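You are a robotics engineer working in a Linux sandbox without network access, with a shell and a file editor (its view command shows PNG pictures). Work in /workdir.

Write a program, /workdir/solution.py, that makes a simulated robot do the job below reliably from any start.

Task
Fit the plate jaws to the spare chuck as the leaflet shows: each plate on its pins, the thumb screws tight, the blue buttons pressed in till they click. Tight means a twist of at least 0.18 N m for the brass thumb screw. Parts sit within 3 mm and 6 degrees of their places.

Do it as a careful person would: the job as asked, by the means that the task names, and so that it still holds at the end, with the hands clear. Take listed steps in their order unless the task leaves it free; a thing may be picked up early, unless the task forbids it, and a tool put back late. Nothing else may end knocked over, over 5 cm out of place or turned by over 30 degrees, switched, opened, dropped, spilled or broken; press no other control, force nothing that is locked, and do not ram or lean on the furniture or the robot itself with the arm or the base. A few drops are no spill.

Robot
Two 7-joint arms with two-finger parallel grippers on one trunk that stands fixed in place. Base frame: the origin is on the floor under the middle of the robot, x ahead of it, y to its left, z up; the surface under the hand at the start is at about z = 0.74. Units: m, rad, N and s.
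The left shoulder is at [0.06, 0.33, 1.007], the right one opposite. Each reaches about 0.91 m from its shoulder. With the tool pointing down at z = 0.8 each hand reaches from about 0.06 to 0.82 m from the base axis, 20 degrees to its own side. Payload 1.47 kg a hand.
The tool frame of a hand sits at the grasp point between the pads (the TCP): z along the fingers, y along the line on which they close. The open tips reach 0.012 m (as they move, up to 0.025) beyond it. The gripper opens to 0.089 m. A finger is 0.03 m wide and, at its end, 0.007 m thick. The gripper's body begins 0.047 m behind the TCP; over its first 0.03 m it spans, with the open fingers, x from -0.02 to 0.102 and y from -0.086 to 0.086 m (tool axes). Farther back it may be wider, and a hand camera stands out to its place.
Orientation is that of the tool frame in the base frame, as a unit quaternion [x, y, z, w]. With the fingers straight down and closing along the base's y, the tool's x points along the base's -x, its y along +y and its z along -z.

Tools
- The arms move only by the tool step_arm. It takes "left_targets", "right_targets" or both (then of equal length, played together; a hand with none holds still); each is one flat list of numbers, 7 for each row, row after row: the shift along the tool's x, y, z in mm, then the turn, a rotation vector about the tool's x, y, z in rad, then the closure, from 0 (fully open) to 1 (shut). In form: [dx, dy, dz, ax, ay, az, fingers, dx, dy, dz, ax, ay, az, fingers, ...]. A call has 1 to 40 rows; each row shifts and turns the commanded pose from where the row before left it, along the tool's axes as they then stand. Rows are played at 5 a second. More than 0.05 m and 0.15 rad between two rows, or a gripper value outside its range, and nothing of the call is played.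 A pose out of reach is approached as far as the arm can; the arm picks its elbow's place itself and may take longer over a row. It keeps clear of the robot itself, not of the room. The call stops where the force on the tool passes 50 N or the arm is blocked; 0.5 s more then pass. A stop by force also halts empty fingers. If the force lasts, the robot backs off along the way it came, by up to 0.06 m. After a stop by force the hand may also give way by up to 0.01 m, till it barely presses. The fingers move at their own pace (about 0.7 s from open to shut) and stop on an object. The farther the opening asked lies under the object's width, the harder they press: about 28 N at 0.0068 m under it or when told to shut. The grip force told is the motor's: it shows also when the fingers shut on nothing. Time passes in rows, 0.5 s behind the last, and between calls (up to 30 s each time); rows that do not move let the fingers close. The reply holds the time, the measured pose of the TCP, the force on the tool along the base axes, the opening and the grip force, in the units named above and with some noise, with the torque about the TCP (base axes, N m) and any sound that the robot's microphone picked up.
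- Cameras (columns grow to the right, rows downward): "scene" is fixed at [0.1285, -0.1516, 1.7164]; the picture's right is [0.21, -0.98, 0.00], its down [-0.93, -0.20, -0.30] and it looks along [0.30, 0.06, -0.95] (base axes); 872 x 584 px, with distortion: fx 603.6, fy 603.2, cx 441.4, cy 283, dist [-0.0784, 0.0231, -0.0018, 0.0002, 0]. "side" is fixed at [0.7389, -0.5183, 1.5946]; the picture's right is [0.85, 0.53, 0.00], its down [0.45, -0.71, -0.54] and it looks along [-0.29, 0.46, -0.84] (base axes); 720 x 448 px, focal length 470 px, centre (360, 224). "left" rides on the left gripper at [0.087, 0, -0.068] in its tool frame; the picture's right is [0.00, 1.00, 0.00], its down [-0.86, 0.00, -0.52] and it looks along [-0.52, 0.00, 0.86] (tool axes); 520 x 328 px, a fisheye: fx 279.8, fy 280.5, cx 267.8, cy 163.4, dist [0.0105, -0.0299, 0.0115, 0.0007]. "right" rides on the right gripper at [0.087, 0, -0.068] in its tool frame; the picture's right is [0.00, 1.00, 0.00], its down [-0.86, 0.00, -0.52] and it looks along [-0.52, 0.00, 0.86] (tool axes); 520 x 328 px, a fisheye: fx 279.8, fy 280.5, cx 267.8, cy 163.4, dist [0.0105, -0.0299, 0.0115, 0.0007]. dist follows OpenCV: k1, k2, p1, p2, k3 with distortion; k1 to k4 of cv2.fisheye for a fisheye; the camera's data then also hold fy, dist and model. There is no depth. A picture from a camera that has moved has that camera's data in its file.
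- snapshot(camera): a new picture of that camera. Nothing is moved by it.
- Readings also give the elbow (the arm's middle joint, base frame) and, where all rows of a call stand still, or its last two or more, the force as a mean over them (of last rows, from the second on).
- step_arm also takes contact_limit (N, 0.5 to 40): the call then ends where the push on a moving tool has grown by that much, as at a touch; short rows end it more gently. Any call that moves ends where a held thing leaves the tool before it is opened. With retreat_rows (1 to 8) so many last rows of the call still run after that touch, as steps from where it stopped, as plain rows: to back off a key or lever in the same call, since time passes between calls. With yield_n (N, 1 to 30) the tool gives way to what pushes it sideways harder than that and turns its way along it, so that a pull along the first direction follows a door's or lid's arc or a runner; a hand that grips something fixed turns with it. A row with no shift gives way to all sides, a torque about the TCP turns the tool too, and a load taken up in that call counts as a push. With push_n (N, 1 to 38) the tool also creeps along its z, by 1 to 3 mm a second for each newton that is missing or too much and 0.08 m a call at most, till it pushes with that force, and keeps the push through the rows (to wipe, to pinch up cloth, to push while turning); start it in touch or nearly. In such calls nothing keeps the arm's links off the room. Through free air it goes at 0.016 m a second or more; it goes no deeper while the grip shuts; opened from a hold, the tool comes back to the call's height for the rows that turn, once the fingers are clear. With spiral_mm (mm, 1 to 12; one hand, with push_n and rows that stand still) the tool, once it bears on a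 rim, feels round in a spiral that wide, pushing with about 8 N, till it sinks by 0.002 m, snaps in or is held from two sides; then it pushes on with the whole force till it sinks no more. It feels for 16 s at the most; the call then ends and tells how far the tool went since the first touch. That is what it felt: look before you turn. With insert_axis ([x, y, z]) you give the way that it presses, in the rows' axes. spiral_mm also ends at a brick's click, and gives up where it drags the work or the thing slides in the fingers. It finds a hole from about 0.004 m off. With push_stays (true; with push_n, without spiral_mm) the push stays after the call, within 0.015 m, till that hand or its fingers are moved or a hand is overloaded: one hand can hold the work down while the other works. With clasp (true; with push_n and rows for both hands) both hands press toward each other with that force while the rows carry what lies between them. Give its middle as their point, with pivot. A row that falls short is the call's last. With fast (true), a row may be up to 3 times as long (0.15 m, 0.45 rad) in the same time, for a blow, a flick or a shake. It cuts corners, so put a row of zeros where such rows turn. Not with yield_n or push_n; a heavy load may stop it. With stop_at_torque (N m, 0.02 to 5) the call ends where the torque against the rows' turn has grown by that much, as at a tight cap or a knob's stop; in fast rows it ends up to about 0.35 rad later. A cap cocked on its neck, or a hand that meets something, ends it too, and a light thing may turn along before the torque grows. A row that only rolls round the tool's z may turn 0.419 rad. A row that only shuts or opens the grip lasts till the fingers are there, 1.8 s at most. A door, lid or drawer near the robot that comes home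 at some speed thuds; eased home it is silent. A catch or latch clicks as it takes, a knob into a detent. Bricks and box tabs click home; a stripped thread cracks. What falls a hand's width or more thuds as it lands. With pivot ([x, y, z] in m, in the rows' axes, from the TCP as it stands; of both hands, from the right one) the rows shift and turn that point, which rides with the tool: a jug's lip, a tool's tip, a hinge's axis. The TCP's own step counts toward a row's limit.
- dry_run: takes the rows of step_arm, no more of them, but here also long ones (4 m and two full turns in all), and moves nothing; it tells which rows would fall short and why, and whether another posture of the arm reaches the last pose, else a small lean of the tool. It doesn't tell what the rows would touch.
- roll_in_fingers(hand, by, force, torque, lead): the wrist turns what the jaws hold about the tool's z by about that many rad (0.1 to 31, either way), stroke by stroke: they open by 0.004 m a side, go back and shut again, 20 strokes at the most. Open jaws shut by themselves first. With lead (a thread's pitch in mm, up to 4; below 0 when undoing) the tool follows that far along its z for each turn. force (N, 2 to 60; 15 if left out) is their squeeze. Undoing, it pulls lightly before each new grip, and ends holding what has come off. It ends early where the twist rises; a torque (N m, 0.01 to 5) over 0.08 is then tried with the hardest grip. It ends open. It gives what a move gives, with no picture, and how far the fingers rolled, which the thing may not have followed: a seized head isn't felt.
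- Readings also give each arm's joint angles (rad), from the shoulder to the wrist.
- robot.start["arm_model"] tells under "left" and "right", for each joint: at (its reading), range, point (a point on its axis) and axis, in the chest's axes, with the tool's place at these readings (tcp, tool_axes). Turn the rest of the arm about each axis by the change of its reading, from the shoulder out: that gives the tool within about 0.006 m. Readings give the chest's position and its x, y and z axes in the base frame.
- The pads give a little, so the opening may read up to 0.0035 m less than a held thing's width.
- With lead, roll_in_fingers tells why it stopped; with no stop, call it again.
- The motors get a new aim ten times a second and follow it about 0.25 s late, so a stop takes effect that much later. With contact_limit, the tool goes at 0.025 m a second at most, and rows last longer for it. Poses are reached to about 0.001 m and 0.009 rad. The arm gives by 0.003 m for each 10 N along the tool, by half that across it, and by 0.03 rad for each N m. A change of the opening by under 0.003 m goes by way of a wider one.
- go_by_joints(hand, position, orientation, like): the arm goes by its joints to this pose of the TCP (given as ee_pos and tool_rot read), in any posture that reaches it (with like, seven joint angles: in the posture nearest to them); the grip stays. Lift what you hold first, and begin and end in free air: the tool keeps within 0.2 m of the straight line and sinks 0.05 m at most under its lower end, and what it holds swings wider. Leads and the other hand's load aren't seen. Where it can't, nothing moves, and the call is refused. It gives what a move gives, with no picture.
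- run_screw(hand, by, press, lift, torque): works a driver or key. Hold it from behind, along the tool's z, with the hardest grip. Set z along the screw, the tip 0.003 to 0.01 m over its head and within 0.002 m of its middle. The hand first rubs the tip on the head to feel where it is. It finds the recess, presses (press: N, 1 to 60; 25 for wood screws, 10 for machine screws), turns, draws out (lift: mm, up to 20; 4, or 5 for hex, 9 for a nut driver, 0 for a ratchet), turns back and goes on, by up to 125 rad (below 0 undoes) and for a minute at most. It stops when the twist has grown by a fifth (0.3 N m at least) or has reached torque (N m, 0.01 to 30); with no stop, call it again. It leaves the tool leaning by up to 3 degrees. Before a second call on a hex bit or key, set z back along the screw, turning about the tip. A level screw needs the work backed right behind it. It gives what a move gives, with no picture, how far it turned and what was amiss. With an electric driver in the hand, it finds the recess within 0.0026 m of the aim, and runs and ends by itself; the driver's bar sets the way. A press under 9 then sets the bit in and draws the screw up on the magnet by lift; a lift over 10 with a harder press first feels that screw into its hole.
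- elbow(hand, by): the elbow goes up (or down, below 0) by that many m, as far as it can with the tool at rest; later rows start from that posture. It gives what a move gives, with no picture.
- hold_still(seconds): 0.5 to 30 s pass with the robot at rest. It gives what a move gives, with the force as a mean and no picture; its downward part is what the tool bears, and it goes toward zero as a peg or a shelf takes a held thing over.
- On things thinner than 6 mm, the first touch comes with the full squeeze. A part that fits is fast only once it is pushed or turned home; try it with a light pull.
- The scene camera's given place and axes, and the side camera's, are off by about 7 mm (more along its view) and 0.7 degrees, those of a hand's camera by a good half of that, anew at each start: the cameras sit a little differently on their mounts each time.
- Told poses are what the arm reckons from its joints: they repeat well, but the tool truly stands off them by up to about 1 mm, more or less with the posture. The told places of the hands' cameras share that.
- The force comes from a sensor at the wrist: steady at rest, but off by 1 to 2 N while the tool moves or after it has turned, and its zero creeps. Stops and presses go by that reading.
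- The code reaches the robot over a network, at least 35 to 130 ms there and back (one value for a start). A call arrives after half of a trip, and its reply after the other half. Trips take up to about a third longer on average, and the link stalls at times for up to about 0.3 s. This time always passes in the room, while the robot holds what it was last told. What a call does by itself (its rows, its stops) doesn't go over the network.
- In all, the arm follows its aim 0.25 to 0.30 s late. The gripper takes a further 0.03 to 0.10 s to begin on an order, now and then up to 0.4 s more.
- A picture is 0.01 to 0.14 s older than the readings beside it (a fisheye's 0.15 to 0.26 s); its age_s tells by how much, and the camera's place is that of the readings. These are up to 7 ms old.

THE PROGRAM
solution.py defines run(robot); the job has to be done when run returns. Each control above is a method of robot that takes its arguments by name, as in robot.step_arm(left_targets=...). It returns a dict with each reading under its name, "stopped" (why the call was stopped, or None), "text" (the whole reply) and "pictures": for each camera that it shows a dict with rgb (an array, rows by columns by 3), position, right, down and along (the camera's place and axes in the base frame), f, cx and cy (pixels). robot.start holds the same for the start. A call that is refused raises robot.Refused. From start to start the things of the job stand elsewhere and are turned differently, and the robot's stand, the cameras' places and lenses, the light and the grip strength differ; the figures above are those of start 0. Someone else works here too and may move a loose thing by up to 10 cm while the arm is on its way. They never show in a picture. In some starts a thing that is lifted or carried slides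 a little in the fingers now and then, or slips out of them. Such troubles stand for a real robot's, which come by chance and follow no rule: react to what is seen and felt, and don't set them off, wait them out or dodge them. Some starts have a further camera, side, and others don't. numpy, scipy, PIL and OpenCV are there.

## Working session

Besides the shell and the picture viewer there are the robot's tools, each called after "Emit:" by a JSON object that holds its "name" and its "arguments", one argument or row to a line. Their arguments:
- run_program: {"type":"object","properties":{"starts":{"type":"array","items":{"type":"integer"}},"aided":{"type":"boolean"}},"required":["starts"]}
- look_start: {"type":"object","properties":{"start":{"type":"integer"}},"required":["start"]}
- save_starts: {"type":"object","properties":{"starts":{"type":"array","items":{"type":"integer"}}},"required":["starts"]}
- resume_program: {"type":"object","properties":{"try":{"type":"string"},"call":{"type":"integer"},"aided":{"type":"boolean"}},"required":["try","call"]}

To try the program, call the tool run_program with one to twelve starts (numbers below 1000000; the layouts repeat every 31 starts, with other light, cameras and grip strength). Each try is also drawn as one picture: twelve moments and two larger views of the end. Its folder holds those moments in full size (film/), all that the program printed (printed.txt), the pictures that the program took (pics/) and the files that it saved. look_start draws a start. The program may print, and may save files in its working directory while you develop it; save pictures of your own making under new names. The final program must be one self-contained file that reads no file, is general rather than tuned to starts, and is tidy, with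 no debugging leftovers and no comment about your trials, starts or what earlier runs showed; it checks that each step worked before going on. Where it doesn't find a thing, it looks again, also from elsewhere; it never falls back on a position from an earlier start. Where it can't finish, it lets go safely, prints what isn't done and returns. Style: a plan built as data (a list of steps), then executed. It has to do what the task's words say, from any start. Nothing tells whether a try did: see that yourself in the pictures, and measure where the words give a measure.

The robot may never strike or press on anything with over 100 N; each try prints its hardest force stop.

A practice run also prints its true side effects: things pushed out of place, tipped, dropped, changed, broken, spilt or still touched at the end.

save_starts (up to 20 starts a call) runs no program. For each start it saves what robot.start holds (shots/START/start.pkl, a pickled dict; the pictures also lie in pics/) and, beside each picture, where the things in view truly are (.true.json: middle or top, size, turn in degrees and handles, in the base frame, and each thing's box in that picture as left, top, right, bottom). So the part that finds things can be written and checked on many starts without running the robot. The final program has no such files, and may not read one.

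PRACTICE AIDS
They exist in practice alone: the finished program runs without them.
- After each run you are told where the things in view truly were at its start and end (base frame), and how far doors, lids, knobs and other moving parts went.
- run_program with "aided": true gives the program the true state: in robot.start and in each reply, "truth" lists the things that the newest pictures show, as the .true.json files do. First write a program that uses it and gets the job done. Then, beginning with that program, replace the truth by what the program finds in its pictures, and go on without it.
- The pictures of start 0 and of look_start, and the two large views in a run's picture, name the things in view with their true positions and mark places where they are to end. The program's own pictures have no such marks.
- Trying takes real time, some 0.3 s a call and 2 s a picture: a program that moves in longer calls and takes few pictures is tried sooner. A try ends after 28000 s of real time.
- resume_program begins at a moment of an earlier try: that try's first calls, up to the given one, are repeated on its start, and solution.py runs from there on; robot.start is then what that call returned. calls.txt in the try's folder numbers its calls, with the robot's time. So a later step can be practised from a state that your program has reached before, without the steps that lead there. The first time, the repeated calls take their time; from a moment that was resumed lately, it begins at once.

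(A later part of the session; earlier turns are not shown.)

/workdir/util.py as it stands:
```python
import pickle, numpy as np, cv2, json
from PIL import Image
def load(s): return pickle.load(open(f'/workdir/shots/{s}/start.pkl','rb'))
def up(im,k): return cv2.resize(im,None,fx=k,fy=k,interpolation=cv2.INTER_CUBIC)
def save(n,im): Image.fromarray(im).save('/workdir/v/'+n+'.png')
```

View /workdir/v/m0.png

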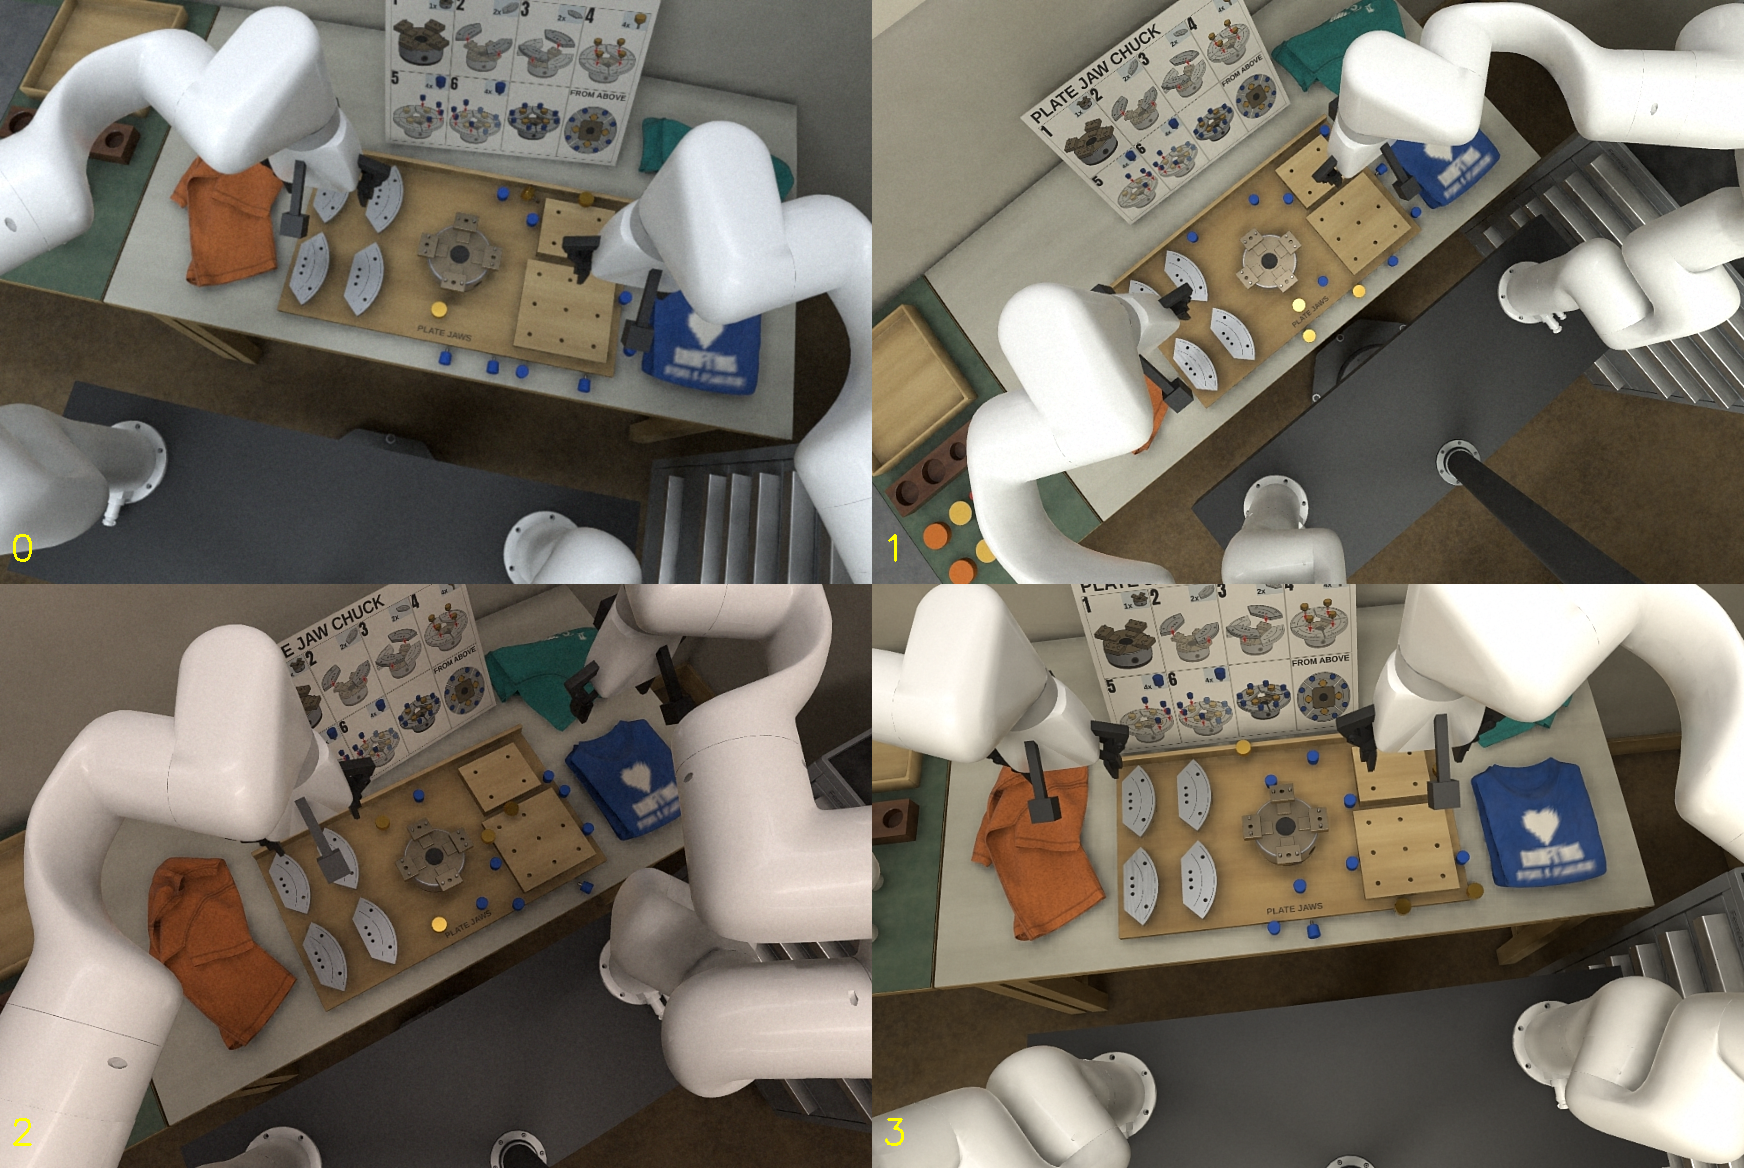

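View /workdir/v/m4.png

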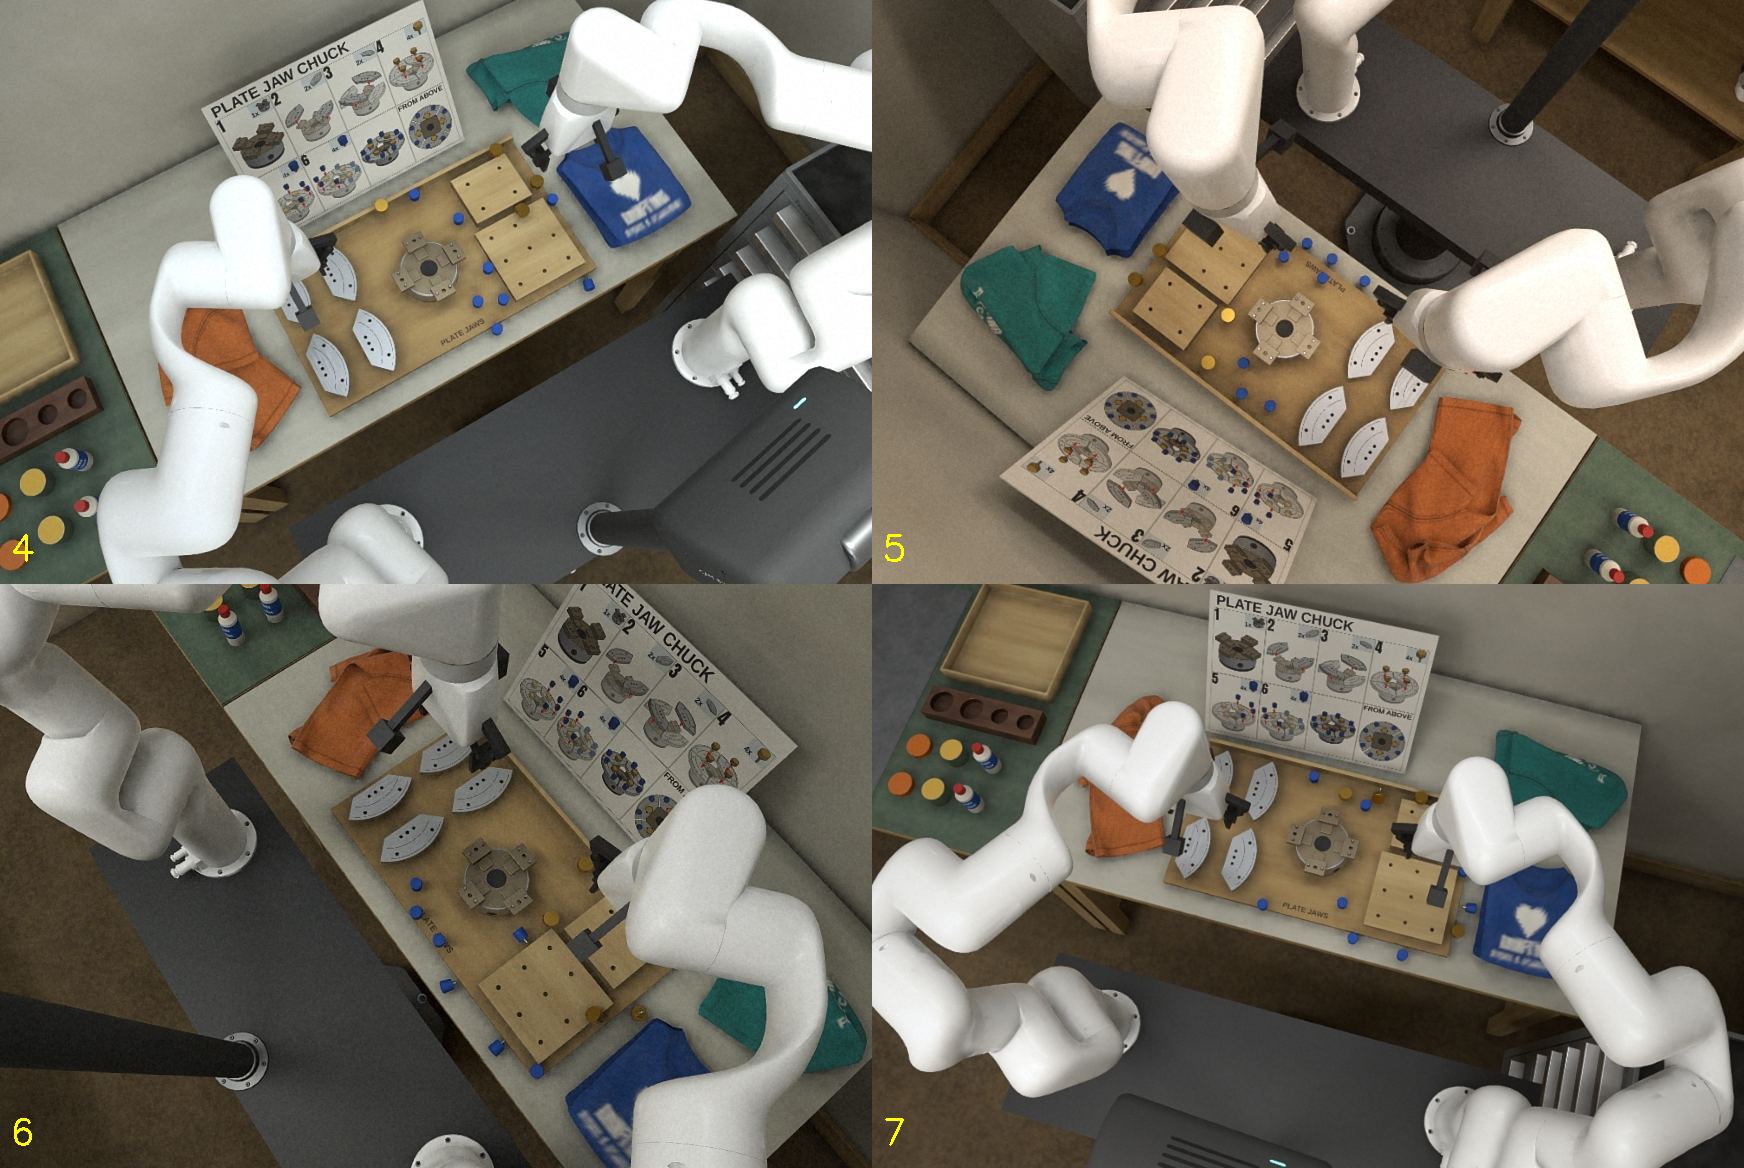

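```bash
cd /workdir; cat >> util.py <<'E'
def truth(s):
    out=[]
    import glob
    for f in sorted(glob.glob(f'/workdir/shots/{s}/pics/*.true.json')):
        for t in json.load(open(f))['things']:
            if not any(o['name']==t['name'] and o['centre']==t['centre'] for o in out): out.append(t)
    return out
E
python3 -c "
from util import *
for s in range(31):
    T=truth(s)
    print(s,len(T),'P',' '.join('%.3f,%.3f,%d'%(t['centre'][0],t['centre'][1],t['yaw']) for t in T if 'plate' in t['name']), 'z',T[0]['centre'][2])
    print('   S',' '.join('%d,%d,%d/t%d'%(*[round(1000*c) for c in t['centre']],t['tilt']) for t in T if 'screw' in t['name']))
    print('   B',' '.join('%d,%d,%d/t%d'%(*[round(1000*c) for c in t['centre']],t['tilt']) for t in T if 'button' in t['name']))
"
```

```text
0 16 P 0.423,0.123,-90 0.571,0.123,-90 0.423,0.030,-90 0.571,0.030,-90 z 0.765
   S 633,-307,769/t3 533,-419,757/t180 629,-217,761/t65 391,-100,769/t0
   B 396,-418,753/t180 326,-124,749/t86 474,-394,765/t0 327,-351,749/t86 581,-223,765/t0 619,-166,765/t0 323,-248,753/t0 327,-202,749/t86
1 16 P 0.373,0.273,-90 0.521,0.273,-90 0.373,0.180,-90 0.521,0.180,-90 z 0.765
   S 276,67,757/t0 281,-63,757/t0 334,45,769/t0 499,-236,769/t0
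   B 574,122,765/t0 341,-21,765/t0 330,-256,753/t0 513,-74,765/t0 284,-155,753/t0 555,-20,765/t0 445,-260,749/t86 576,-221,765/t0
2 16 P 0.323,0.123,-90 0.471,0.123,-90 0.323,0.030,-90 0.471,0.030,-90 z 0.765
   S 279,-67,769/t0 412,-283,769/t37 378,-219,769/t0 491,-67,769/t0
   B 432,-381,765/t0 511,-150,765/t0 308,-387,765/t0 223,-331,749/t86 330,-207,765/t0 248,-204,765/t0 279,-150,765/t0 392,-391,765/t0
3 16 P 0.373,0.273,-90 0.521,0.273,-90 0.373,0.180,-90 0.521,0.180,-90 z 0.765
   S 514,-230,769/t0 303,-249,757/t0 591,91,773/t9 291,-132,757/t0
   B 528,51,765/t0 283,70,753/t0 370,-63,765/t0 342,23,765/t0 359,-239,765/t0 277,10,749/t86 478,-74,765/t0 565,-23,765/t0
4 16 P 0.373,0.273,-90 0.521,0.273,-90 0.373,0.180,-90 0.521,0.180,-90 z 0.765
   S 591,50,774/t7 461,-176,770/t42 490,-230,769/t0 586,-197,769/t0
   B 447,-239,765/t0 501,-65,765/t0 585,-17,765/t0 343,-14,765/t0 324,-56,765/t0 278,-214,749/t86 284,-20,753/t0 389,-63,765/t0
5 16 P 0.423,0.123,-90 0.571,0.123,-90 0.423,0.030,-90 0.571,0.030,-90 z 0.765
   S 526,-212,769/t0 576,-390,769/t0 614,-189,769/t0 507,-387,769/t0
   B 329,-124,753/t0 333,-179,753/t0 370,-116,765/t0 610,-55,765/t0 327,-51,753/t0 578,-139,765/t0 623,-109,765/t0 380,-197,765/t0
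6 16 P 0.323,0.223,-90 0.471,0.223,-90 0.323,0.130,-90 0.471,0.130,-90 z 0.765
   S 438,-314,757/t180 416,-116,769/t0 519,-80,769/t0 377,-278,770/t42
   B 535,-187,765/t0 366,-109,761/t86 253,22,765/t0 232,-220,749/t87 255,-36,765/t0 228,-99,749/t86 281,60,765/t0 252,-283,765/t0
7 16 P 0.423,0.273,-90 0.571,0.273,-90 0.423,0.180,-90 0.571,0.180,-90 z 0.765
   S 628,-44,761/t65 393,-251,757/t0 602,19,769/t0 632,-125,769/t10
   B 625,89,765/t0 331,-65,753/t0 324,-161,753/t0 593,-24,765/t0 389,-29,765/t0 347,114,765/t0 450,-265,749/t86 511,-238,765/t0
8 16 P 0.323,0.223,-90 0.471,0.223,-90 0.323,0.130,-90 0.471,0.130,-90 z 0.765
   S 524,-10,761/t65 230,-186,757/t0 238,-253,757/t0 570,-253,757/t0
   B 493,-130,765/t0 438,-128,765/t0 350,-313,749/t86 476,-283,765/t0 281,-60,765/t0 427,-312,749/t86 478,-72,765/t0 236,-94,753/t1
9 16 P 0.323,0.223,-90 0.471,0.223,-90 0.323,0.130,-90 0.471,0.130,-90 z 0.765
   S 528,-20,769/t0 590,-257,757/t0 413,-173,769/t34 260,-192,768/t25
   B 250,-70,765/t0 248,40,765/t0 285,-254,770/t0 211,-276,753/t180 516,-104,761/t86 501,31,765/t0 481,-48,765/t0 227,-13,749/t86
10 16 P 0.473,0.273,-90 0.621,0.273,-90 0.473,0.180,-90 0.621,0.180,-90 z 0.765
   S 532,-71,769/t0 662,106,769/t0 646,-63,769/t0 566,-249,757/t0
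   B 638,-224,765/t0 508,-254,753/t1 414,96,765/t0 602,-75,765/t0 730,-219,749/t86 676,45,765/t0 448,-58,765/t0 396,-287,753/t180
11 16 P 0.323,0.223,-90 0.471,0.223,-90 0.323,0.130,-90 0.471,0.130,-90 z 0.765
   S 248,-172,769/t0 239,-253,757/t0 447,-263,774/t2 293,-294,769/t0
   B 250,69,765/t0 536,-146,765/t0 385,-292,765/t0 236,5,753/t0 262,-104,765/t0 519,-23,765/t0 495,-270,765/t0 337,77,765/t0
12 16 P 0.323,0.273,-90 0.471,0.273,-90 0.323,0.180,-90 0.471,0.180,-90 z 0.765
   S 266,95,769/t0 252,-141,769/t0 286,-244,769/t0 529,-212,774/t6
   B 226,-62,749/t86 499,29,765/t0 406,-256,753/t0 346,-254,753/t1 251,-192,765/t0 227,31,749/t86 497,78,765/t0 286,-14,765/t0
13 16 P 0.323,0.223,-90 0.471,0.223,-90 0.323,0.130,-90 0.471,0.130,-90 z 0.765
   S 231,-27,757/t0 445,-235,774/t0 422,-116,769/t0 247,-105,769/t0
   B 228,-157,753/t0 371,-110,765/t0 223,-242,753/t0 279,-289,765/t0 460,-310,749/t86 519,-57,765/t0 292,3,765/t0 484,-115,765/t0
14 16 P 0.523,0.223,-90 0.671,0.223,-90 0.523,0.130,-90 0.671,0.130,-90 z 0.765
   S 732,-63,769/t0 609,-302,757/t0 432,-189,757/t0 710,-116,769/t0
   B 665,-107,765/t0 508,-290,765/t0 485,-254,770/t0 727,-1,765/t0 589,-202,770/t0 457,-61,765/t0 421,-133,749/t86 488,-6,765/t0
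15 16 P 0.323,0.273,-90 0.471,0.273,-90 0.323,0.180,-90 0.471,0.180,-90 z 0.765
   S 254,50,769/t0 515,-86,774/t5 401,-243,769/t0 523,-8,769/t0
   B 321,-238,765/t0 224,-63,753/t0 491,-225,765/t0 387,-57,765/t0 228,4,753/t0 535,-141,765/t1 520,44,765/t0 259,-255,753/t0
16 16 P 0.423,0.223,-90 0.571,0.223,-90 0.423,0.130,-90 0.571,0.130,-90 z 0.765
   S 560,-118,769/t0 632,-47,769/t0 614,-96,769/t0 356,-77,769/t0
   B 326,-246,749/t86 586,-284,765/t0 499,-310,749/t86 328,93,753/t0 417,78,765/t0 359,-138,770/t1 369,14,765/t0 599,13,765/t0
17 16 P 0.323,0.273,-90 0.471,0.273,-90 0.323,0.180,-90 0.471,0.180,-90 z 0.765
   S 542,-191,774/t5 445,-185,774/t0 288,-249,757/t0 508,113,769/t0
   B 502,62,765/t0 384,-257,753/t0 248,-167,765/t0 290,-34,765/t0 440,-261,749/t86 430,-224,765/t0 490,21,765/t0 498,-48,765/t0
18 16 P 0.373,0.273,-90 0.521,0.273,-90 0.373,0.180,-90 0.521,0.180,-90 z 0.765
   S 422,-252,757/t0 278,4,757/t0 553,-115,774/t0 318,-49,769/t0
   B 331,-267,749/t86 467,-264,749/t86 562,19,765/t0 345,110,765/t0 363,-59,765/t0 519,-63,765/t0 563,-53,765/t0 531,-236,765/t0
19 16 P 0.423,0.223,-90 0.571,0.223,-90 0.423,0.130,-90 0.571,0.130,-90 z 0.765
   S 715,-223,757/t180 528,-319,757/t180 469,-114,769/t0 614,-26,769/t0
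   B 367,-308,753/t0 349,-193,765/t0 370,-25,765/t0 473,-318,753/t180 636,-174,765/t0 437,-254,770/t0 357,44,765/t0 322,-267,753/t0
20 16 P 0.373,0.273,-90 0.521,0.273,-90 0.373,0.180,-90 0.521,0.180,-90 z 0.765
   S 572,-35,761/t65 638,-209,757/t0 317,121,769/t0 489,-61,769/t0
   B 335,-3,765/t0 440,-259,749/t86 276,-247,753/t0 278,-120,753/t0 587,-112,765/t3 275,-200,753/t0 566,69,765/t0 276,45,749/t86
21 16 P 0.373,0.273,-90 0.521,0.273,-90 0.373,0.180,-90 0.521,0.180,-90 z 0.765
   S 284,106,757/t0 490,-265,757/t180 372,-61,769/t0 569,-1,769/t0
   B 435,-67,765/t0 530,-231,765/t0 555,-46,765/t0 273,-71,753/t0 321,-59,761/t86 301,-30,765/t0 546,121,765/t0 586,-86,765/t0
22 16 P 0.323,0.123,-90 0.471,0.123,-90 0.323,0.030,-90 0.471,0.030,-90 z 0.765
   S 539,-245,769/t13 542,-143,774/t3 388,-223,769/t0 463,-388,769/t0
   B 480,-85,765/t0 337,-250,770/t0 272,-163,765/t0 251,-210,765/t0 492,-47,765/t0 230,-305,753/t0 536,-353,765/t0 296,-49,765/t0
23 16 P 0.323,0.272,-90 0.471,0.272,-90 0.323,0.179,-90 0.471,0.179,-90 z 0.765
   S 414,-72,769/t0 230,11,757/t0 533,-125,769/t3 383,-233,769/t0
   B 481,98,765/t0 226,-179,753/t0 470,-237,765/t0 506,-2,765/t0 247,-121,765/t0 278,-43,765/t0 580,-202,753/t0 320,-63,765/t0
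24 16 P 0.373,0.223,-90 0.521,0.223,-90 0.373,0.130,-90 0.521,0.130,-90 z 0.765
   S 453,-117,769/t0 574,42,769/t0 291,-241,757/t0 509,-273,769/t0
   B 548,-30,765/t0 559,-118,765/t0 328,-90,765/t0 281,-280,753/t0 273,-167,749/t86 365,-290,765/t0 303,-19,765/t0 586,-275,765/t0
25 16 P 0.423,0.223,-90 0.571,0.223,-90 0.423,0.130,-90 0.571,0.130,-90 z 0.765
   S 383,-313,753/t90 633,-13,769/t0 637,-185,769/t0 360,-84,769/t0
   B 328,100,753/t0 584,-60,765/t0 621,-110,765/t0 331,-199,753/t0 326,-15,753/t0 632,-279,765/t0 532,-107,765/t0 543,-274,765/t0
26 16 P 0.473,0.273,-90 0.621,0.273,-90 0.473,0.180,-90 0.621,0.180,-90 z 0.765
   S 405,-63,769/t0 631,-30,769/t0 417,70,769/t0 653,-185,774/t0
   B 672,119,765/t0 424,-256,753/t0 670,-41,765/t0 656,27,765/t0 382,-152,750/t90 509,-61,765/t0 554,-267,753/t180 380,-1,753/t0
27 16 P 0.473,0.273,-90 0.621,0.273,-90 0.473,0.180,-90 0.621,0.180,-90 z 0.765
   S 390,57,757/t0 430,-42,769/t0 639,-301,757/t180 676,37,769/t0
   B 716,-207,753/t0 383,-158,753/t0 527,-59,765/t0 566,-241,765/t0 375,-23,753/t0 413,-263,749/t86 396,-207,765/t0 440,93,765/t0
28 16 P 0.423,0.273,-90 0.571,0.273,-90 0.423,0.180,-90 0.571,0.180,-90 z 0.765
   S 331,-124,757/t0 539,-237,769/t0 633,-18,769/t0 643,-139,774/t2
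   B 378,-10,765/t0 360,-256,753/t0 372,-49,765/t0 450,-237,765/t0 442,-61,765/t0 368,31,765/t0 588,-25,765/t0 590,64,765/t0
29 16 P 0.423,0.122,-90 0.571,0.122,-90 0.423,0.029,-90 0.571,0.029,-90 z 0.765
   S 593,-117,769/t0 501,-215,769/t0 600,-183,769/t0 638,-269,769/t3
   B 600,-75,765/t0 347,-227,765/t0 394,-416,749/t86 368,-78,765/t0 379,-147,765/t0 335,-184,753/t0 539,-413,749/t86 441,-25,765/t0
30 16 P 0.373,0.273,-90 0.521,0.273,-90 0.373,0.180,-90 0.521,0.180,-90 z 0.765
   S 305,90,769/t0 588,-151,769/t3 321,-22,769/t0 502,-71,769/t0
   B 558,109,765/t0 583,-54,765/t0 272,-78,753/t0 281,-236,753/t0 585,3,765/t0 274,-117,753/t0 635,-223,753/t0 413,-240,765/t0
```

```bash
cd /workdir; mkdir -p dev; cat > dev/base.py <<'E'
import numpy as np, pickle, time
from scipy.spatial.transform import Rotation as Rot
def rotz(a): return Rot.from_rotvec([0,0,a]).as_matrix()
DOWN=np.diag([-1.,1,-1])
class A:
    def __init__(s,robot):
        s.r=robot; s.last=robot.start; s.log=[]; s.grip={'left':0.,'right':0.}
    def pose(s,h): return np.array(s.last[h+'_ee_pos']),Rot.from_quat(s.last[h+'_tool_rot']).as_matrix()
    def rows(s,h,p,R,g=None,step=0.045,ang=0.14):
        p0,R0=s.pose(h)
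        if g is not None: s.grip[h]=g
        rv=Rot.from_matrix(R0.T@R).as_rotvec()
        n=max(1,int(np.ceil(max(np.linalg.norm(p-p0)/step,np.linalg.norm(rv)/ang))))
        out=[]
        for i in range(n):
            Ri=R0@Rot.from_rotvec(rv*i/n).as_matrix()
            out+=list(Ri.T@(p-p0)/n*1000)+list(rv/n)+[s.grip[h]]
        return [float(x) for x in out]
    def move(s,h,p,R,g=None,step=0.045,ang=0.14,still=0,**k):
        p=np.array(p,float)
        rows=s.rows(h,p,R,g,step,ang)+[0,0,0,0,0,0,s.grip[h]]*still
        t=time.time()
        s.last=s.r.step_arm(**{h+'_targets':rows},**k)
        q,Q=s.pose(h)
        print('move',h,np.round(p,4),'err mm',np.round((q-p)*1000,1),'deg',np.round(np.degrees(Rot.from_matrix(Q@R.T).as_rotvec()),2),'F',s.last[h+'_ft_force'],'gap',s.last[h+'_finger_gap'],s.last['stopped'],'t',s.last['t'],'real %.1f'%(time.time()-t),list(s.last.get('pictures',{})))
        return s.last
    def snap(s,c,tag=''):
        t=time.time()
        s.last=r=s.r.snapshot(camera=c)
        s.log.append(dict(tag=tag,cam=c,pic=dict(r['pictures'][c]),rd={k:v for k,v in r.items() if k!='pictures'}))
        return r['pictures'][c]
    def dump(s): pickle.dump(s.log,open('log.pkl','wb'))
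E
cat > dev/e1.py <<'E'
def run(robot):
    a=A(robot)
    print([m for m in dir(robot) if not m.startswith('_')])
    r=a.move('left',[0.40,0.35,1.0],DOWN)
    print(r['text']); print(r.keys())
    r=a.move('right',[0.50,-0.12,0.97],DOWN)
    a.snap('right'); print(a.last['text'])
    for z,x,y,yaw in [(0.88,0.52,-0.12,0),(0.85,0.50,-0.12,0),(0.88,0.5,-0.1,1.0),(0.88,0.5,-0.14,-1.0),(0.88,0.5,-0.12,-1.9)]:
        a.move('right',[x,y,z],rotz(yaw)@DOWN,still=2); a.snap('right')
    for x,y,z in [(0.44,0.03,0.85),(0.42,0.03,0.81)]:
        a.move('right',[x,y,0.9],DOWN)
        a.move('right',[x,y,z],DOWN,still=2); a.snap('right')
    a.move('right',[0.42,0.03,0.9],DOWN)
    for x,y,z in [(0.40,-0.10,0.86),(0.35,-0.2,0.82),(0.55,-0.40,0.83),(0.44,-0.3,0.86),(0.62,-0.24,0.86)]:
        a.move('right',[x,y,0.9],DOWN)
        a.move('right',[x,y,z],DOWN,still=2); a.snap('right')
    a.move('right',[0.45,-0.2,0.95],DOWN,g=1,still=4); a.snap('right')
    a.snap('scene'); a.snap('side')
    a.dump()
E
cat dev/base.py dev/e1.py > solution.py
```

```text
(no output)
```

Emit:
{"name": "run_program", "arguments": {
  "starts": [0],
  "aided": true
}}

```text
start 0: the program crashed; ended at 4 s after 3 calls; force stops 0; side effects: none; picture: runs/003_start0/film.png
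truly, at the start (base frame, m): aluminium jaw plate middle [0.423, 0.123, 0.765], turned -90.0 degrees; aluminium jaw plate middle [0.571, 0.123, 0.765], turned -90.0 degrees; aluminium jaw plate middle [0.423, 0.03, 0.765], turned -90.0 degrees; aluminium jaw plate middle [0.571, 0.03, 0.765], turned -90.0 degrees; brass thumb screw middle [0.633, -0.307, 0.769], turned 20.0 degrees; brass thumb screw middle [0.533, -0.419, 0.757], turned -9.0 degrees; brass thumb screw middle [0.629, -0.217, 0.761], turned 10.0 degrees; brass thumb screw middle [0.391, -0.1, 0.769], turned 16.0 degrees; blue rubber button middle [0.396, -0.418, 0.753], turned -109.0 degrees; blue rubber button middle [0.326, -0.124, 0.749], turned -88.0 degrees; blue rubber button middle [0.474, -0.394, 0.765], turned 41.0 degrees; blue rubber button middle [0.327, -0.351, 0.749], turned 83.0 degrees; blue rubber button middle [0.581, -0.223, 0.765], turned 161.0 degrees; blue rubber button middle [0.619, -0.166, 0.765], turned 134.0 degrees; blue rubber button middle [0.323, -0.248, 0.753], turned -6.0 degrees; blue rubber button middle [0.327, -0.202, 0.749], turned 87.0 degrees
truly, at the end (base frame, m): aluminium jaw plate middle [0.423, 0.123, 0.765], turned -90.0 degrees; aluminium jaw plate middle [0.571, 0.123, 0.765], turned -90.0 degrees; aluminium jaw plate middle [0.423, 0.03, 0.765], turned -90.0 degrees; aluminium jaw plate middle [0.571, 0.03, 0.765], turned -90.0 degrees; brass thumb screw middle [0.633, -0.307, 0.769], turned 20.0 degrees; brass thumb screw middle [0.533, -0.419, 0.757], turned -9.0 degrees; brass thumb screw middle [0.629, -0.217, 0.761], turned 10.0 degrees; brass thumb screw middle [0.391, -0.1, 0.769], turned 16.0 degrees; blue rubber button middle [0.396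, -0.418, 0.753], turned -109.0 degrees; blue rubber button middle [0.326, -0.124, 0.749], turned -88.0 degrees; blue rubber button middle [0.474, -0.394, 0.765], turned 41.0 degrees; blue rubber button middle [0.327, -0.351, 0.749], turned 83.0 degrees; blue rubber button middle [0.581, -0.223, 0.765], turned 161.0 degrees; blue rubber button middle [0.619, -0.166, 0.765], turned 134.0 degrees; blue rubber button middle [0.323, -0.248, 0.753], turned -6.0 degrees; blue rubber button middle [0.327, -0.202, 0.749], turned 87.0 degrees
['Refused', 'start']
move left [0.4  0.35 1.  ] err mm [-0.9  0.  -0.4] deg [-0.34  0.11 -0.11] F [0.1, 0.0, 0.3] gap 0.0888 None t 2.0 real 2.6 []
t: 2.0
left_ee_pos: [0.3991, 0.35, 0.9996]
left_tool_rot: [0.001, 1.0, -0.003, -0.001]
left_ft_force: [0.1, 0.0, 0.3]
left_ft_torque: [0.01, 0.01, 0.01]
left_finger_gap: 0.0888
left_gripper_force: 0.1
left_joint angles: [0.297, -0.489, -0.304, 2.386, -0.145, 1.229, -3.068]
left_elbow: [-0.0249, 0.372, 1.289]
right_ee_pos: [0.4017, -0.3191, 1.04]
right_tool_rot: [0.0, 1.0, 0.001, 0.001]
right_ft_force: [0.2, -0.1, 0.0]
right_ft_torque: [0.02, 0.04, 0.0]
right_finger_gap: 0.0888
right_gripper_force: 0.1
right_joint angles: [1.08, -0.726, -0.766, 2.248, -0.48, 1.473, -2.635]
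right_elbow: [0.0141, -0.4939, 1.251]
left joints allow a turn about the tool's z of: [0.0, -6.283]
chest position: [-0.0, -0.0001, 1.007]
chest axes: [[1.0, 0.0001, 0.0], [-0.0001, 1.0, 0.0], [0.0, 0.0, 1.0]]
dict_keys(['stopped', 'text', 't', 'left_ee_pos', 'left_tool_rot', 'left_ft_force', 'left_ft_torque', 'left_finger_gap', 'left_gripper_force', 'left_joint angles', 'left_elbow', 'right_ee_pos', 'right_tool_rot', 'right_ft_force', 'right_ft_torque', 'right_finger_gap', 'right_gripper_force', 'right_joint angles', 'right_elbow', "left joints allow a turn about the tool's z of", 'chest position', 'chest axes', 'truth', 'pictures'])
move right [ 0.5  -0.12  0.97] err mm [ 0.9 -0.3 -0.1] deg [-0.11  0.    0.  ] F [0.6, -0.3, 0.3] gap 0.0888 None t 3.8 real 2.4 []
taken
Traceback (most recent call last):
  File "solution.py", line 41, in run
    a.move('right',[x,y,z],rotz(yaw)@DOWN,still=2); a.snap('right')
    ~~~~~~^^^^^^^^^^^^^^^^^^^^^^^^^^^^^^^^^^^^^^^^
  File "solution.py", line 21, in move
    rows=s.rows(h,p,R,g,step,ang)+[0,0,0,0,0,0,s.grip[h]]*still
         ~~~~~~^^^^^^^^^^^^^^^^^^
  File "solution.py", line 10, in rows
    p0,R0=s.pose(h)
          ~~~~~~^^^
  File "solution.py", line 8, in pose
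    def pose(s,h): return np.array(s.last[h+'_ee_pos']),Rot.from_quat(s.last[h+'_tool_rot']).as_matrix()
                                   ~~~~~~^^^^^^^^^^^^^
KeyError: 'right_ee_pos'
```

```bash
cd /workdir; sed -i 's/s.last=r=s.r.snapshot(camera=c)/r=s.r.snapshot(camera=c)/; s/rd={k:v for k,v in r.items() if k!=.pictures.}))/rd={k:v for k,v in s.last.items() if k!="pictures"},truth=r.get("truth")))\n        print("snap",c,list(r),"real %.1f"%(time.time()-t))/' dev/base.py; sed -i 's/(0.88,0.5,-0.1,1.0),(0.88,0.5,-0.14,-1.0),(0.88,0.5,-0.12,-1.9)/(0.88,0.5,-0.1,0.8),(0.88,0.5,-0.12,1.57),(0.88,0.5,-0.12,3.0),(0.88,0.5,-0.12,1.5)/' dev/e1.py; sed -i "s/print(r\['text'\]); print(r.keys())/pass/; s/; print(a.last\['text'\])//" dev/e1.py; sed -i "s/,list(s.last.get('pictures',{})))/,'q',s.last[h+'_joint angles'])/" dev/base.py;  cat dev/base.py dev/e1.py > solution.py; ls -R runs | head -30; cat runs/003_start0/calls.txt
```

```text
runs:
003_start0

runs/003_start0:
calls.txt
film
film.png
pics
printed.txt
solution.py

runs/003_start0/film:
00_0s.png
01_0s.png
02_0s.png
03_0s.png
04_0s.png
05_0s.png
06_4s.png
07_4s.png
08_4s.png
09_4s.png
10_4s.png
11_4s.png

runs/003_start0/pics:
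000_left.json
000_left.png
000_right.json
000_right.png
1 2.0 s step_arm
2 3.8 s step_arm
3 3.9 s snapshot
```

Emit:
{"name": "run_program", "arguments": {
  "starts": [0],
  "aided": true
}}

```text
start 0: the program ran to its end; ended at 39 s after 41 calls; force stops 0; side effects: none; picture: runs/004_start0/film.png
truly, at the start (base frame, m): aluminium jaw plate middle [0.423, 0.123, 0.765], turned -90.0 degrees; aluminium jaw plate middle [0.571, 0.123, 0.765], turned -90.0 degrees; aluminium jaw plate middle [0.423, 0.03, 0.765], turned -90.0 degrees; aluminium jaw plate middle [0.571, 0.03, 0.765], turned -90.0 degrees; brass thumb screw middle [0.633, -0.307, 0.769], turned 20.0 degrees; brass thumb screw middle [0.533, -0.419, 0.757], turned -9.0 degrees; brass thumb screw middle [0.629, -0.217, 0.761], turned 10.0 degrees; brass thumb screw middle [0.391, -0.1, 0.769], turned 16.0 degrees; blue rubber button middle [0.396, -0.418, 0.753], turned -109.0 degrees; blue rubber button middle [0.326, -0.124, 0.749], turned -88.0 degrees; blue rubber button middle [0.474, -0.394, 0.765], turned 41.0 degrees; blue rubber button middle [0.327, -0.351, 0.749], turned 83.0 degrees; blue rubber button middle [0.581, -0.223, 0.765], turned 161.0 degrees; blue rubber button middle [0.619, -0.166, 0.765], turned 134.0 degrees; blue rubber button middle [0.323, -0.248, 0.753], turned -6.0 degrees; blue rubber button middle [0.327, -0.202, 0.749], turned 87.0 degrees
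truly, at the end (base frame, m): aluminium jaw plate middle [0.423, 0.123, 0.765], turned -90.0 degrees; aluminium jaw plate middle [0.571, 0.123, 0.765], turned -90.0 degrees; aluminium jaw plate middle [0.423, 0.03, 0.765], turned -90.0 degrees; aluminium jaw plate middle [0.571, 0.03, 0.765], turned -90.0 degrees; brass thumb screw middle [0.633, -0.307, 0.769], turned 20.0 degrees; brass thumb screw middle [0.533, -0.419, 0.757], turned -9.0 degrees; brass thumb screw middle [0.629, -0.217, 0.761], turned 10.0 degrees; brass thumb screw middle [0.391, -0.1, 0.769], turned 16.0 degrees; blue rubber button middle [0.396, -0.418, 0.753], turned -109.0 degrees; blue rubber button middle [0.326, -0.124, 0.749], turned -88.0 degrees; blue rubber button middle [0.474, -0.394, 0.765], turned 41.0 degrees; blue rubber button middle [0.327, -0.351, 0.749], turned 83.0 degrees; blue rubber button middle [0.581, -0.223, 0.765], turned 161.0 degrees; blue rubber button middle [0.619, -0.166, 0.765], turned 134.0 degrees; blue rubber button middle [0.323, -0.248, 0.753], turned -6.0 degrees; blue rubber button middle [0.327, -0.202, 0.749], turned 87.0 degrees
23] F [0.3, -0.2, 0.1] gap 0.0888 None t 23.0 real 1.4 q [-0.723, 1.641, 1.986, 2.238, -1.363, 1.937, -1.606]
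move right [ 0.4  -0.1   0.86] err mm [-0.3  0.4  0.3] deg [-0.11 -0.11  0.23] F [0.2, 0.0, 0.2] gap 0.0888 None t 24.1 real 1.9 q [-0.752, 1.693, 1.897, 2.286, -1.449, 1.897, -1.611]
snap right ['stopped', 'text', 'taken', 'truth', 'pictures'] real 1.4
move right [ 0.35 -0.2   0.9 ] err mm [-0.8  0.   0.4] deg [ 0.   -0.34 -0.34] F [0.2, -0.5, 0.1] gap 0.0888 None t 25.4 real 1.3 q [-1.108, 1.702, 2.066, 2.531, -1.232, 1.958, -1.681]
move right [ 0.35 -0.2   0.82] err mm [-0.2  0.4 -0.7] deg [0.11 0.46 0.  ] F [0.1, -0.2, 0.2] gap 0.0888 None t 26.8 real 1.7 q [-1.227, 1.724, 1.798, 2.627, -1.438, 1.815, -1.742]
snap right ['stopped', 'text', 'taken', 'truth', 'pictures'] real 1.6
move right [ 0.55 -0.4   0.9 ] err mm [ 0.6 -0.2  0.9] deg [-0.23  0.11  0.34] F [0.3, -0.1, 0.1] gap 0.0888 None t 28.9 real 2.6 q [-1.244, 1.602, 1.951, 1.927, -1.464, 1.941, -2.449]
move right [ 0.55 -0.4   0.83] err mm [ 0.2  0.4 -0.2] deg [ 0.   -0.23 -0.34] F [-0.1, 0.0, 0.0] gap 0.0888 None t 30.3 real 2.3 q [-1.299, 1.7, 1.822, 2.007, -1.585, 1.85, -2.447]
snap right ['stopped', 'text', 'taken', 'truth', 'pictures'] real 1.9
move right [ 0.44 -0.3   0.9 ] err mm [-0.3 -0.4  0.1] deg [-0.11 -0.23  0.11] F [0.6, 0.0, -0.4] gap 0.0888 None t 31.8 real 1.6 q [-1.307, 1.651, 2.007, 2.334, -1.321, 1.939, -2.087]
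move right [ 0.44 -0.3   0.86] err mm [-0.1  0.6  0.2] deg [0.11 0.11 0.11] F [0.2, -0.1, 0.1] gap 0.0888 None t 33.0 real 1.4 q [-1.34, 1.707, 1.909, 2.382, -1.415, 1.902, -2.098]
snap right ['stopped', 'text', 'taken', 'truth', 'pictures'] real 1.6
move right [ 0.62 -0.24  0.9 ] err mm [ 0.8 -1.2 -0.6] deg [0.   0.34 0.11] F [0.1, -0.4, 0.1] gap 0.0888 None t 34.7 real 1.9 q [-0.775, 1.506, 1.869, 1.62, -1.484, 1.869, -2.274]
move right [ 0.62 -0.24  0.86] err mm [-0.5  0.7  0.3] deg [ 0.    0.23 -0.34] F [0.3, -0.2, 0.0] gap 0.0888 None t 35.9 real 2.3 q [-0.798, 1.566, 1.819, 1.674, -1.536, 1.819, -2.257]
snap right ['stopped', 'text', 'taken', 'truth', 'pictures'] real 1.4
move right [ 0.45 -0.2   0.95] err mm [-0.6 -0.6 -1.6] deg [ 0.11 -0.57 -0.11] F [0.3, 0.0, 0.0] gap 0.0 None t 38.3 real 2.6 q [-0.979, 1.522, 2.066, 2.166, -1.243, 1.943, -1.878]
snap right ['stopped', 'text', 'taken', 'truth', 'pictures'] real 1.5
snap scene ['stopped', 'text', 'taken', 'truth', 'pictures'] real 1.6
snap side ['stopped', 'text', 'taken', 'truth', 'pictures'] real 1.0
```

```bash
cd /workdir; ls runs/004_start0 runs/004_start0/pics; cut -c1-200 runs/004_start0/printed.txt | head -24
```

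```text
runs/004_start0:
calls.txt
film
film.png
log.pkl
pics
printed.txt
solution.py

runs/004_start0/pics:
000_left.json
000_left.png
000_right.json
000_right.png
000_scene.json
000_scene.png
000_side.json
000_side.png
003_right.json
003_right.png
006_right.json
006_right.png
008_right.json
008_right.png
010_right.json
010_right.png
013_right.json
013_right.png
015_right.json
015_right.png
017_right.json
017_right.png
021_right.json
021_right.png
024_right.json
024_right.png
029_right.json
029_right.png
032_right.json
032_right.png
036_right.json
036_right.png
039_right.json
039_right.png
043_right.json
043_right.png
045_right.json
045_right.png
046_scene.json
046_scene.png
047_side.json
047_side.png
['Refused', 'start']
move left [0.4  0.35 1.  ] err mm [-0.5  0.3 -0.7] deg [-0.34  0.11 -0.11] F [0.3, -0.2, 0.1] gap 0.0888 None t 2.0 real 2.0 q [0.297, -0.487, -0.304, 2.386, -0.145, 1.227, -3.068]
move right [ 0.5  -0.12  0.97] err mm [-0.3 -0.9  0.4] deg [0.11 0.   0.  ] F [0.2, -0.1, 0.0] gap 0.0888 None t 4.6 real 2.7 q [1.417, 0.101, -1.007, 1.965, 0.096, 1.124, -2.772]
snap right ['stopped', 'text', 'taken', 'truth', 'pictures'] real 1.8
move right [ 0.52 -0.12  0.88] err mm [ 0.1  0.3 -0.3] deg [-0.11 -0.11  0.  ] F [0.3, -0.2, 0.0] gap 0.0888 None t 7.0 real 2.5 q [1.295, 0.353, -0.932, 2.021, 0.349, 0.934, -2.962]
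snap right ['stopped', 'text', 'taken', 'truth', 'pictures'] real 2.4
move right [ 0.5  -0.12  0.85] err mm [-0.5  0.2  0.5] deg [-0.11 -0.11  0.  ] F [0.2, -0.1, 0.0] gap 0.0888 None t 8.3 real 1.4 q [1.316, 0.337, -0.909, 2.126, 0.356, 0.836, -2.951]
snap right ['stopped', 'text', 'taken', 'truth', 'pictures'] real 1.7
move right [ 0.5  -0.1   0.88] err mm [ 1.1 -0.2  0.1] deg [0.18 0.45 0.06] F [1.8, -0.5, 2.6] gap 0.0888 None t 10.7 real 2.7 q [-0.634, 0.504, 1.229, 2.032, -0.56, 1.009, -3.067]
snap right ['stopped', 'text', 'taken', 'truth', 'pictures'] real 1.7
move right [ 0.5  -0.12  0.88] err mm [ 0.6  8.5 -1. ] deg [ -0.08   0.24 -20.32] F [2.5, -0.7, 3.5] gap 0.0888 None t 12.2 real 1.8 q [-0.698, 1.546, 1.861, 1.969, -1.429, 1.829, -3.063]
snap right ['stopped', 'text', 'taken', 'truth', 'pictures'] real 2.4
move right [ 0.5  -0.12  0.88] err mm [ 0.2  9.  -0.8] deg [-2.6000e-01  2.0000e-02 -1.0184e+02] F [2.6, -0.9, 3.7] gap 0.0888 None t 13.1 real 1.1 q [-0.663, 1.646, 1.922, 1.967, -1.499, 1.927, -3.06
snap right ['stopped', 'text', 'taken', 'truth', 'pictures'] real 1.7
move right [ 0.5  -0.12  0.88] err mm [ 0.3  8.8 -0.8] deg [ -0.16   0.17 -15.89] F [2.8, -0.7, 3.9] gap 0.0888 None t 14.0 real 0.9 q [-0.663, 1.644, 1.922, 1.965, -1.499, 1.927, -3.061]
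snap right ['stopped', 'text', 'taken', 'truth', 'pictures'] real 1.4
move right [0.44 0.03 0.9 ] err mm [ 0.3 -0.1 -0.1] deg [ 0.23  0.   -0.11] F [0.3, 0.1, 0.4] gap 0.0888 None t 16.4 real 2.4 q [-0.302, 1.524, 1.888, 1.822, -1.442, 1.862, -1.595]
move right [0.44 0.03 0.85] err mm [-0.6  0.3 -0.2] deg [-0.34 -0.11  0.11] F [0.1, -0.3, 0.2] gap 0.0888 None t 17.8 real 1.6 q [-0.325, 1.587, 1.806, 1.874, -1.517, 1.806, -1.59]
snap right ['stopped', 'text', 'taken', 'truth', 'pictures'] real 2.2
move right [0.42 0.03 0.9 ] err mm [-0.1 -0.2  0.1] deg [0.23 0.   0.  ] F [0.4, -0.1, 0.1] gap 0.0888 None t 18.9 real 1.3 q [-0.314, 1.531, 1.897, 1.881, -1.428, 1.866, -1.546]
move right [0.42 0.03 0.81] err mm [ 0.3 -0.2  1.2] deg [0.23 0.   0.  ] F [0.2, -0.1, 0.1] gap 0.0888 None t 20.6 real 2.0 q [-0.361, 1.644, 1.742, 1.962, -1.573, 1.754, -1.548]
snap right ['stopped', 'text', 'taken', 'truth', 'pictures'] real 1.5
move right [0.42 0.03 0.9 ] err mm [-0.9  0.8 -0.3] deg [-0.23  0.23 -0.11] F [0.6, -0.1, -0.1] gap 0.0888 None t 21.6 real 1.2 q [-0.307, 1.531, 1.897, 1.874, -1.426, 1.871, -1.543]
move right [ 0.4 -0.1  0.9] err mm [ 0.8 -0.7 -0.5] deg [ 0.11 -0.23  0.23] F [0.3, -0.2, 0.1] gap 0.0888 None t 23.0 real 1.4 q [-0.723, 1.641, 1.986, 2.238, -1.363, 1.937, -1.606]
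```

```bash
cd /workdir; cat >> util.py <<'E'
def grid(ims,n):
    ims=list(ims)
    while len(ims)%n: ims.append(ims[0]*0)
    return np.vstack([np.hstack(ims[i:i+n]) for i in range(0,len(ims),n)])
def rd(p): return np.array(Image.open(p).convert('RGB'))
E
python3 -c "
from util import *
P='runs/004_start0/pics/%03d_right.png'
save('a',grid([up(rd(P%i),1.7) for i in (6,8,21,24)],2))
save('b',grid([up(rd(P%i),1.7) for i in (29,32,36,43)],2))
save('c',up(rd(P%45),2))
"
```

```text
(no output)
```

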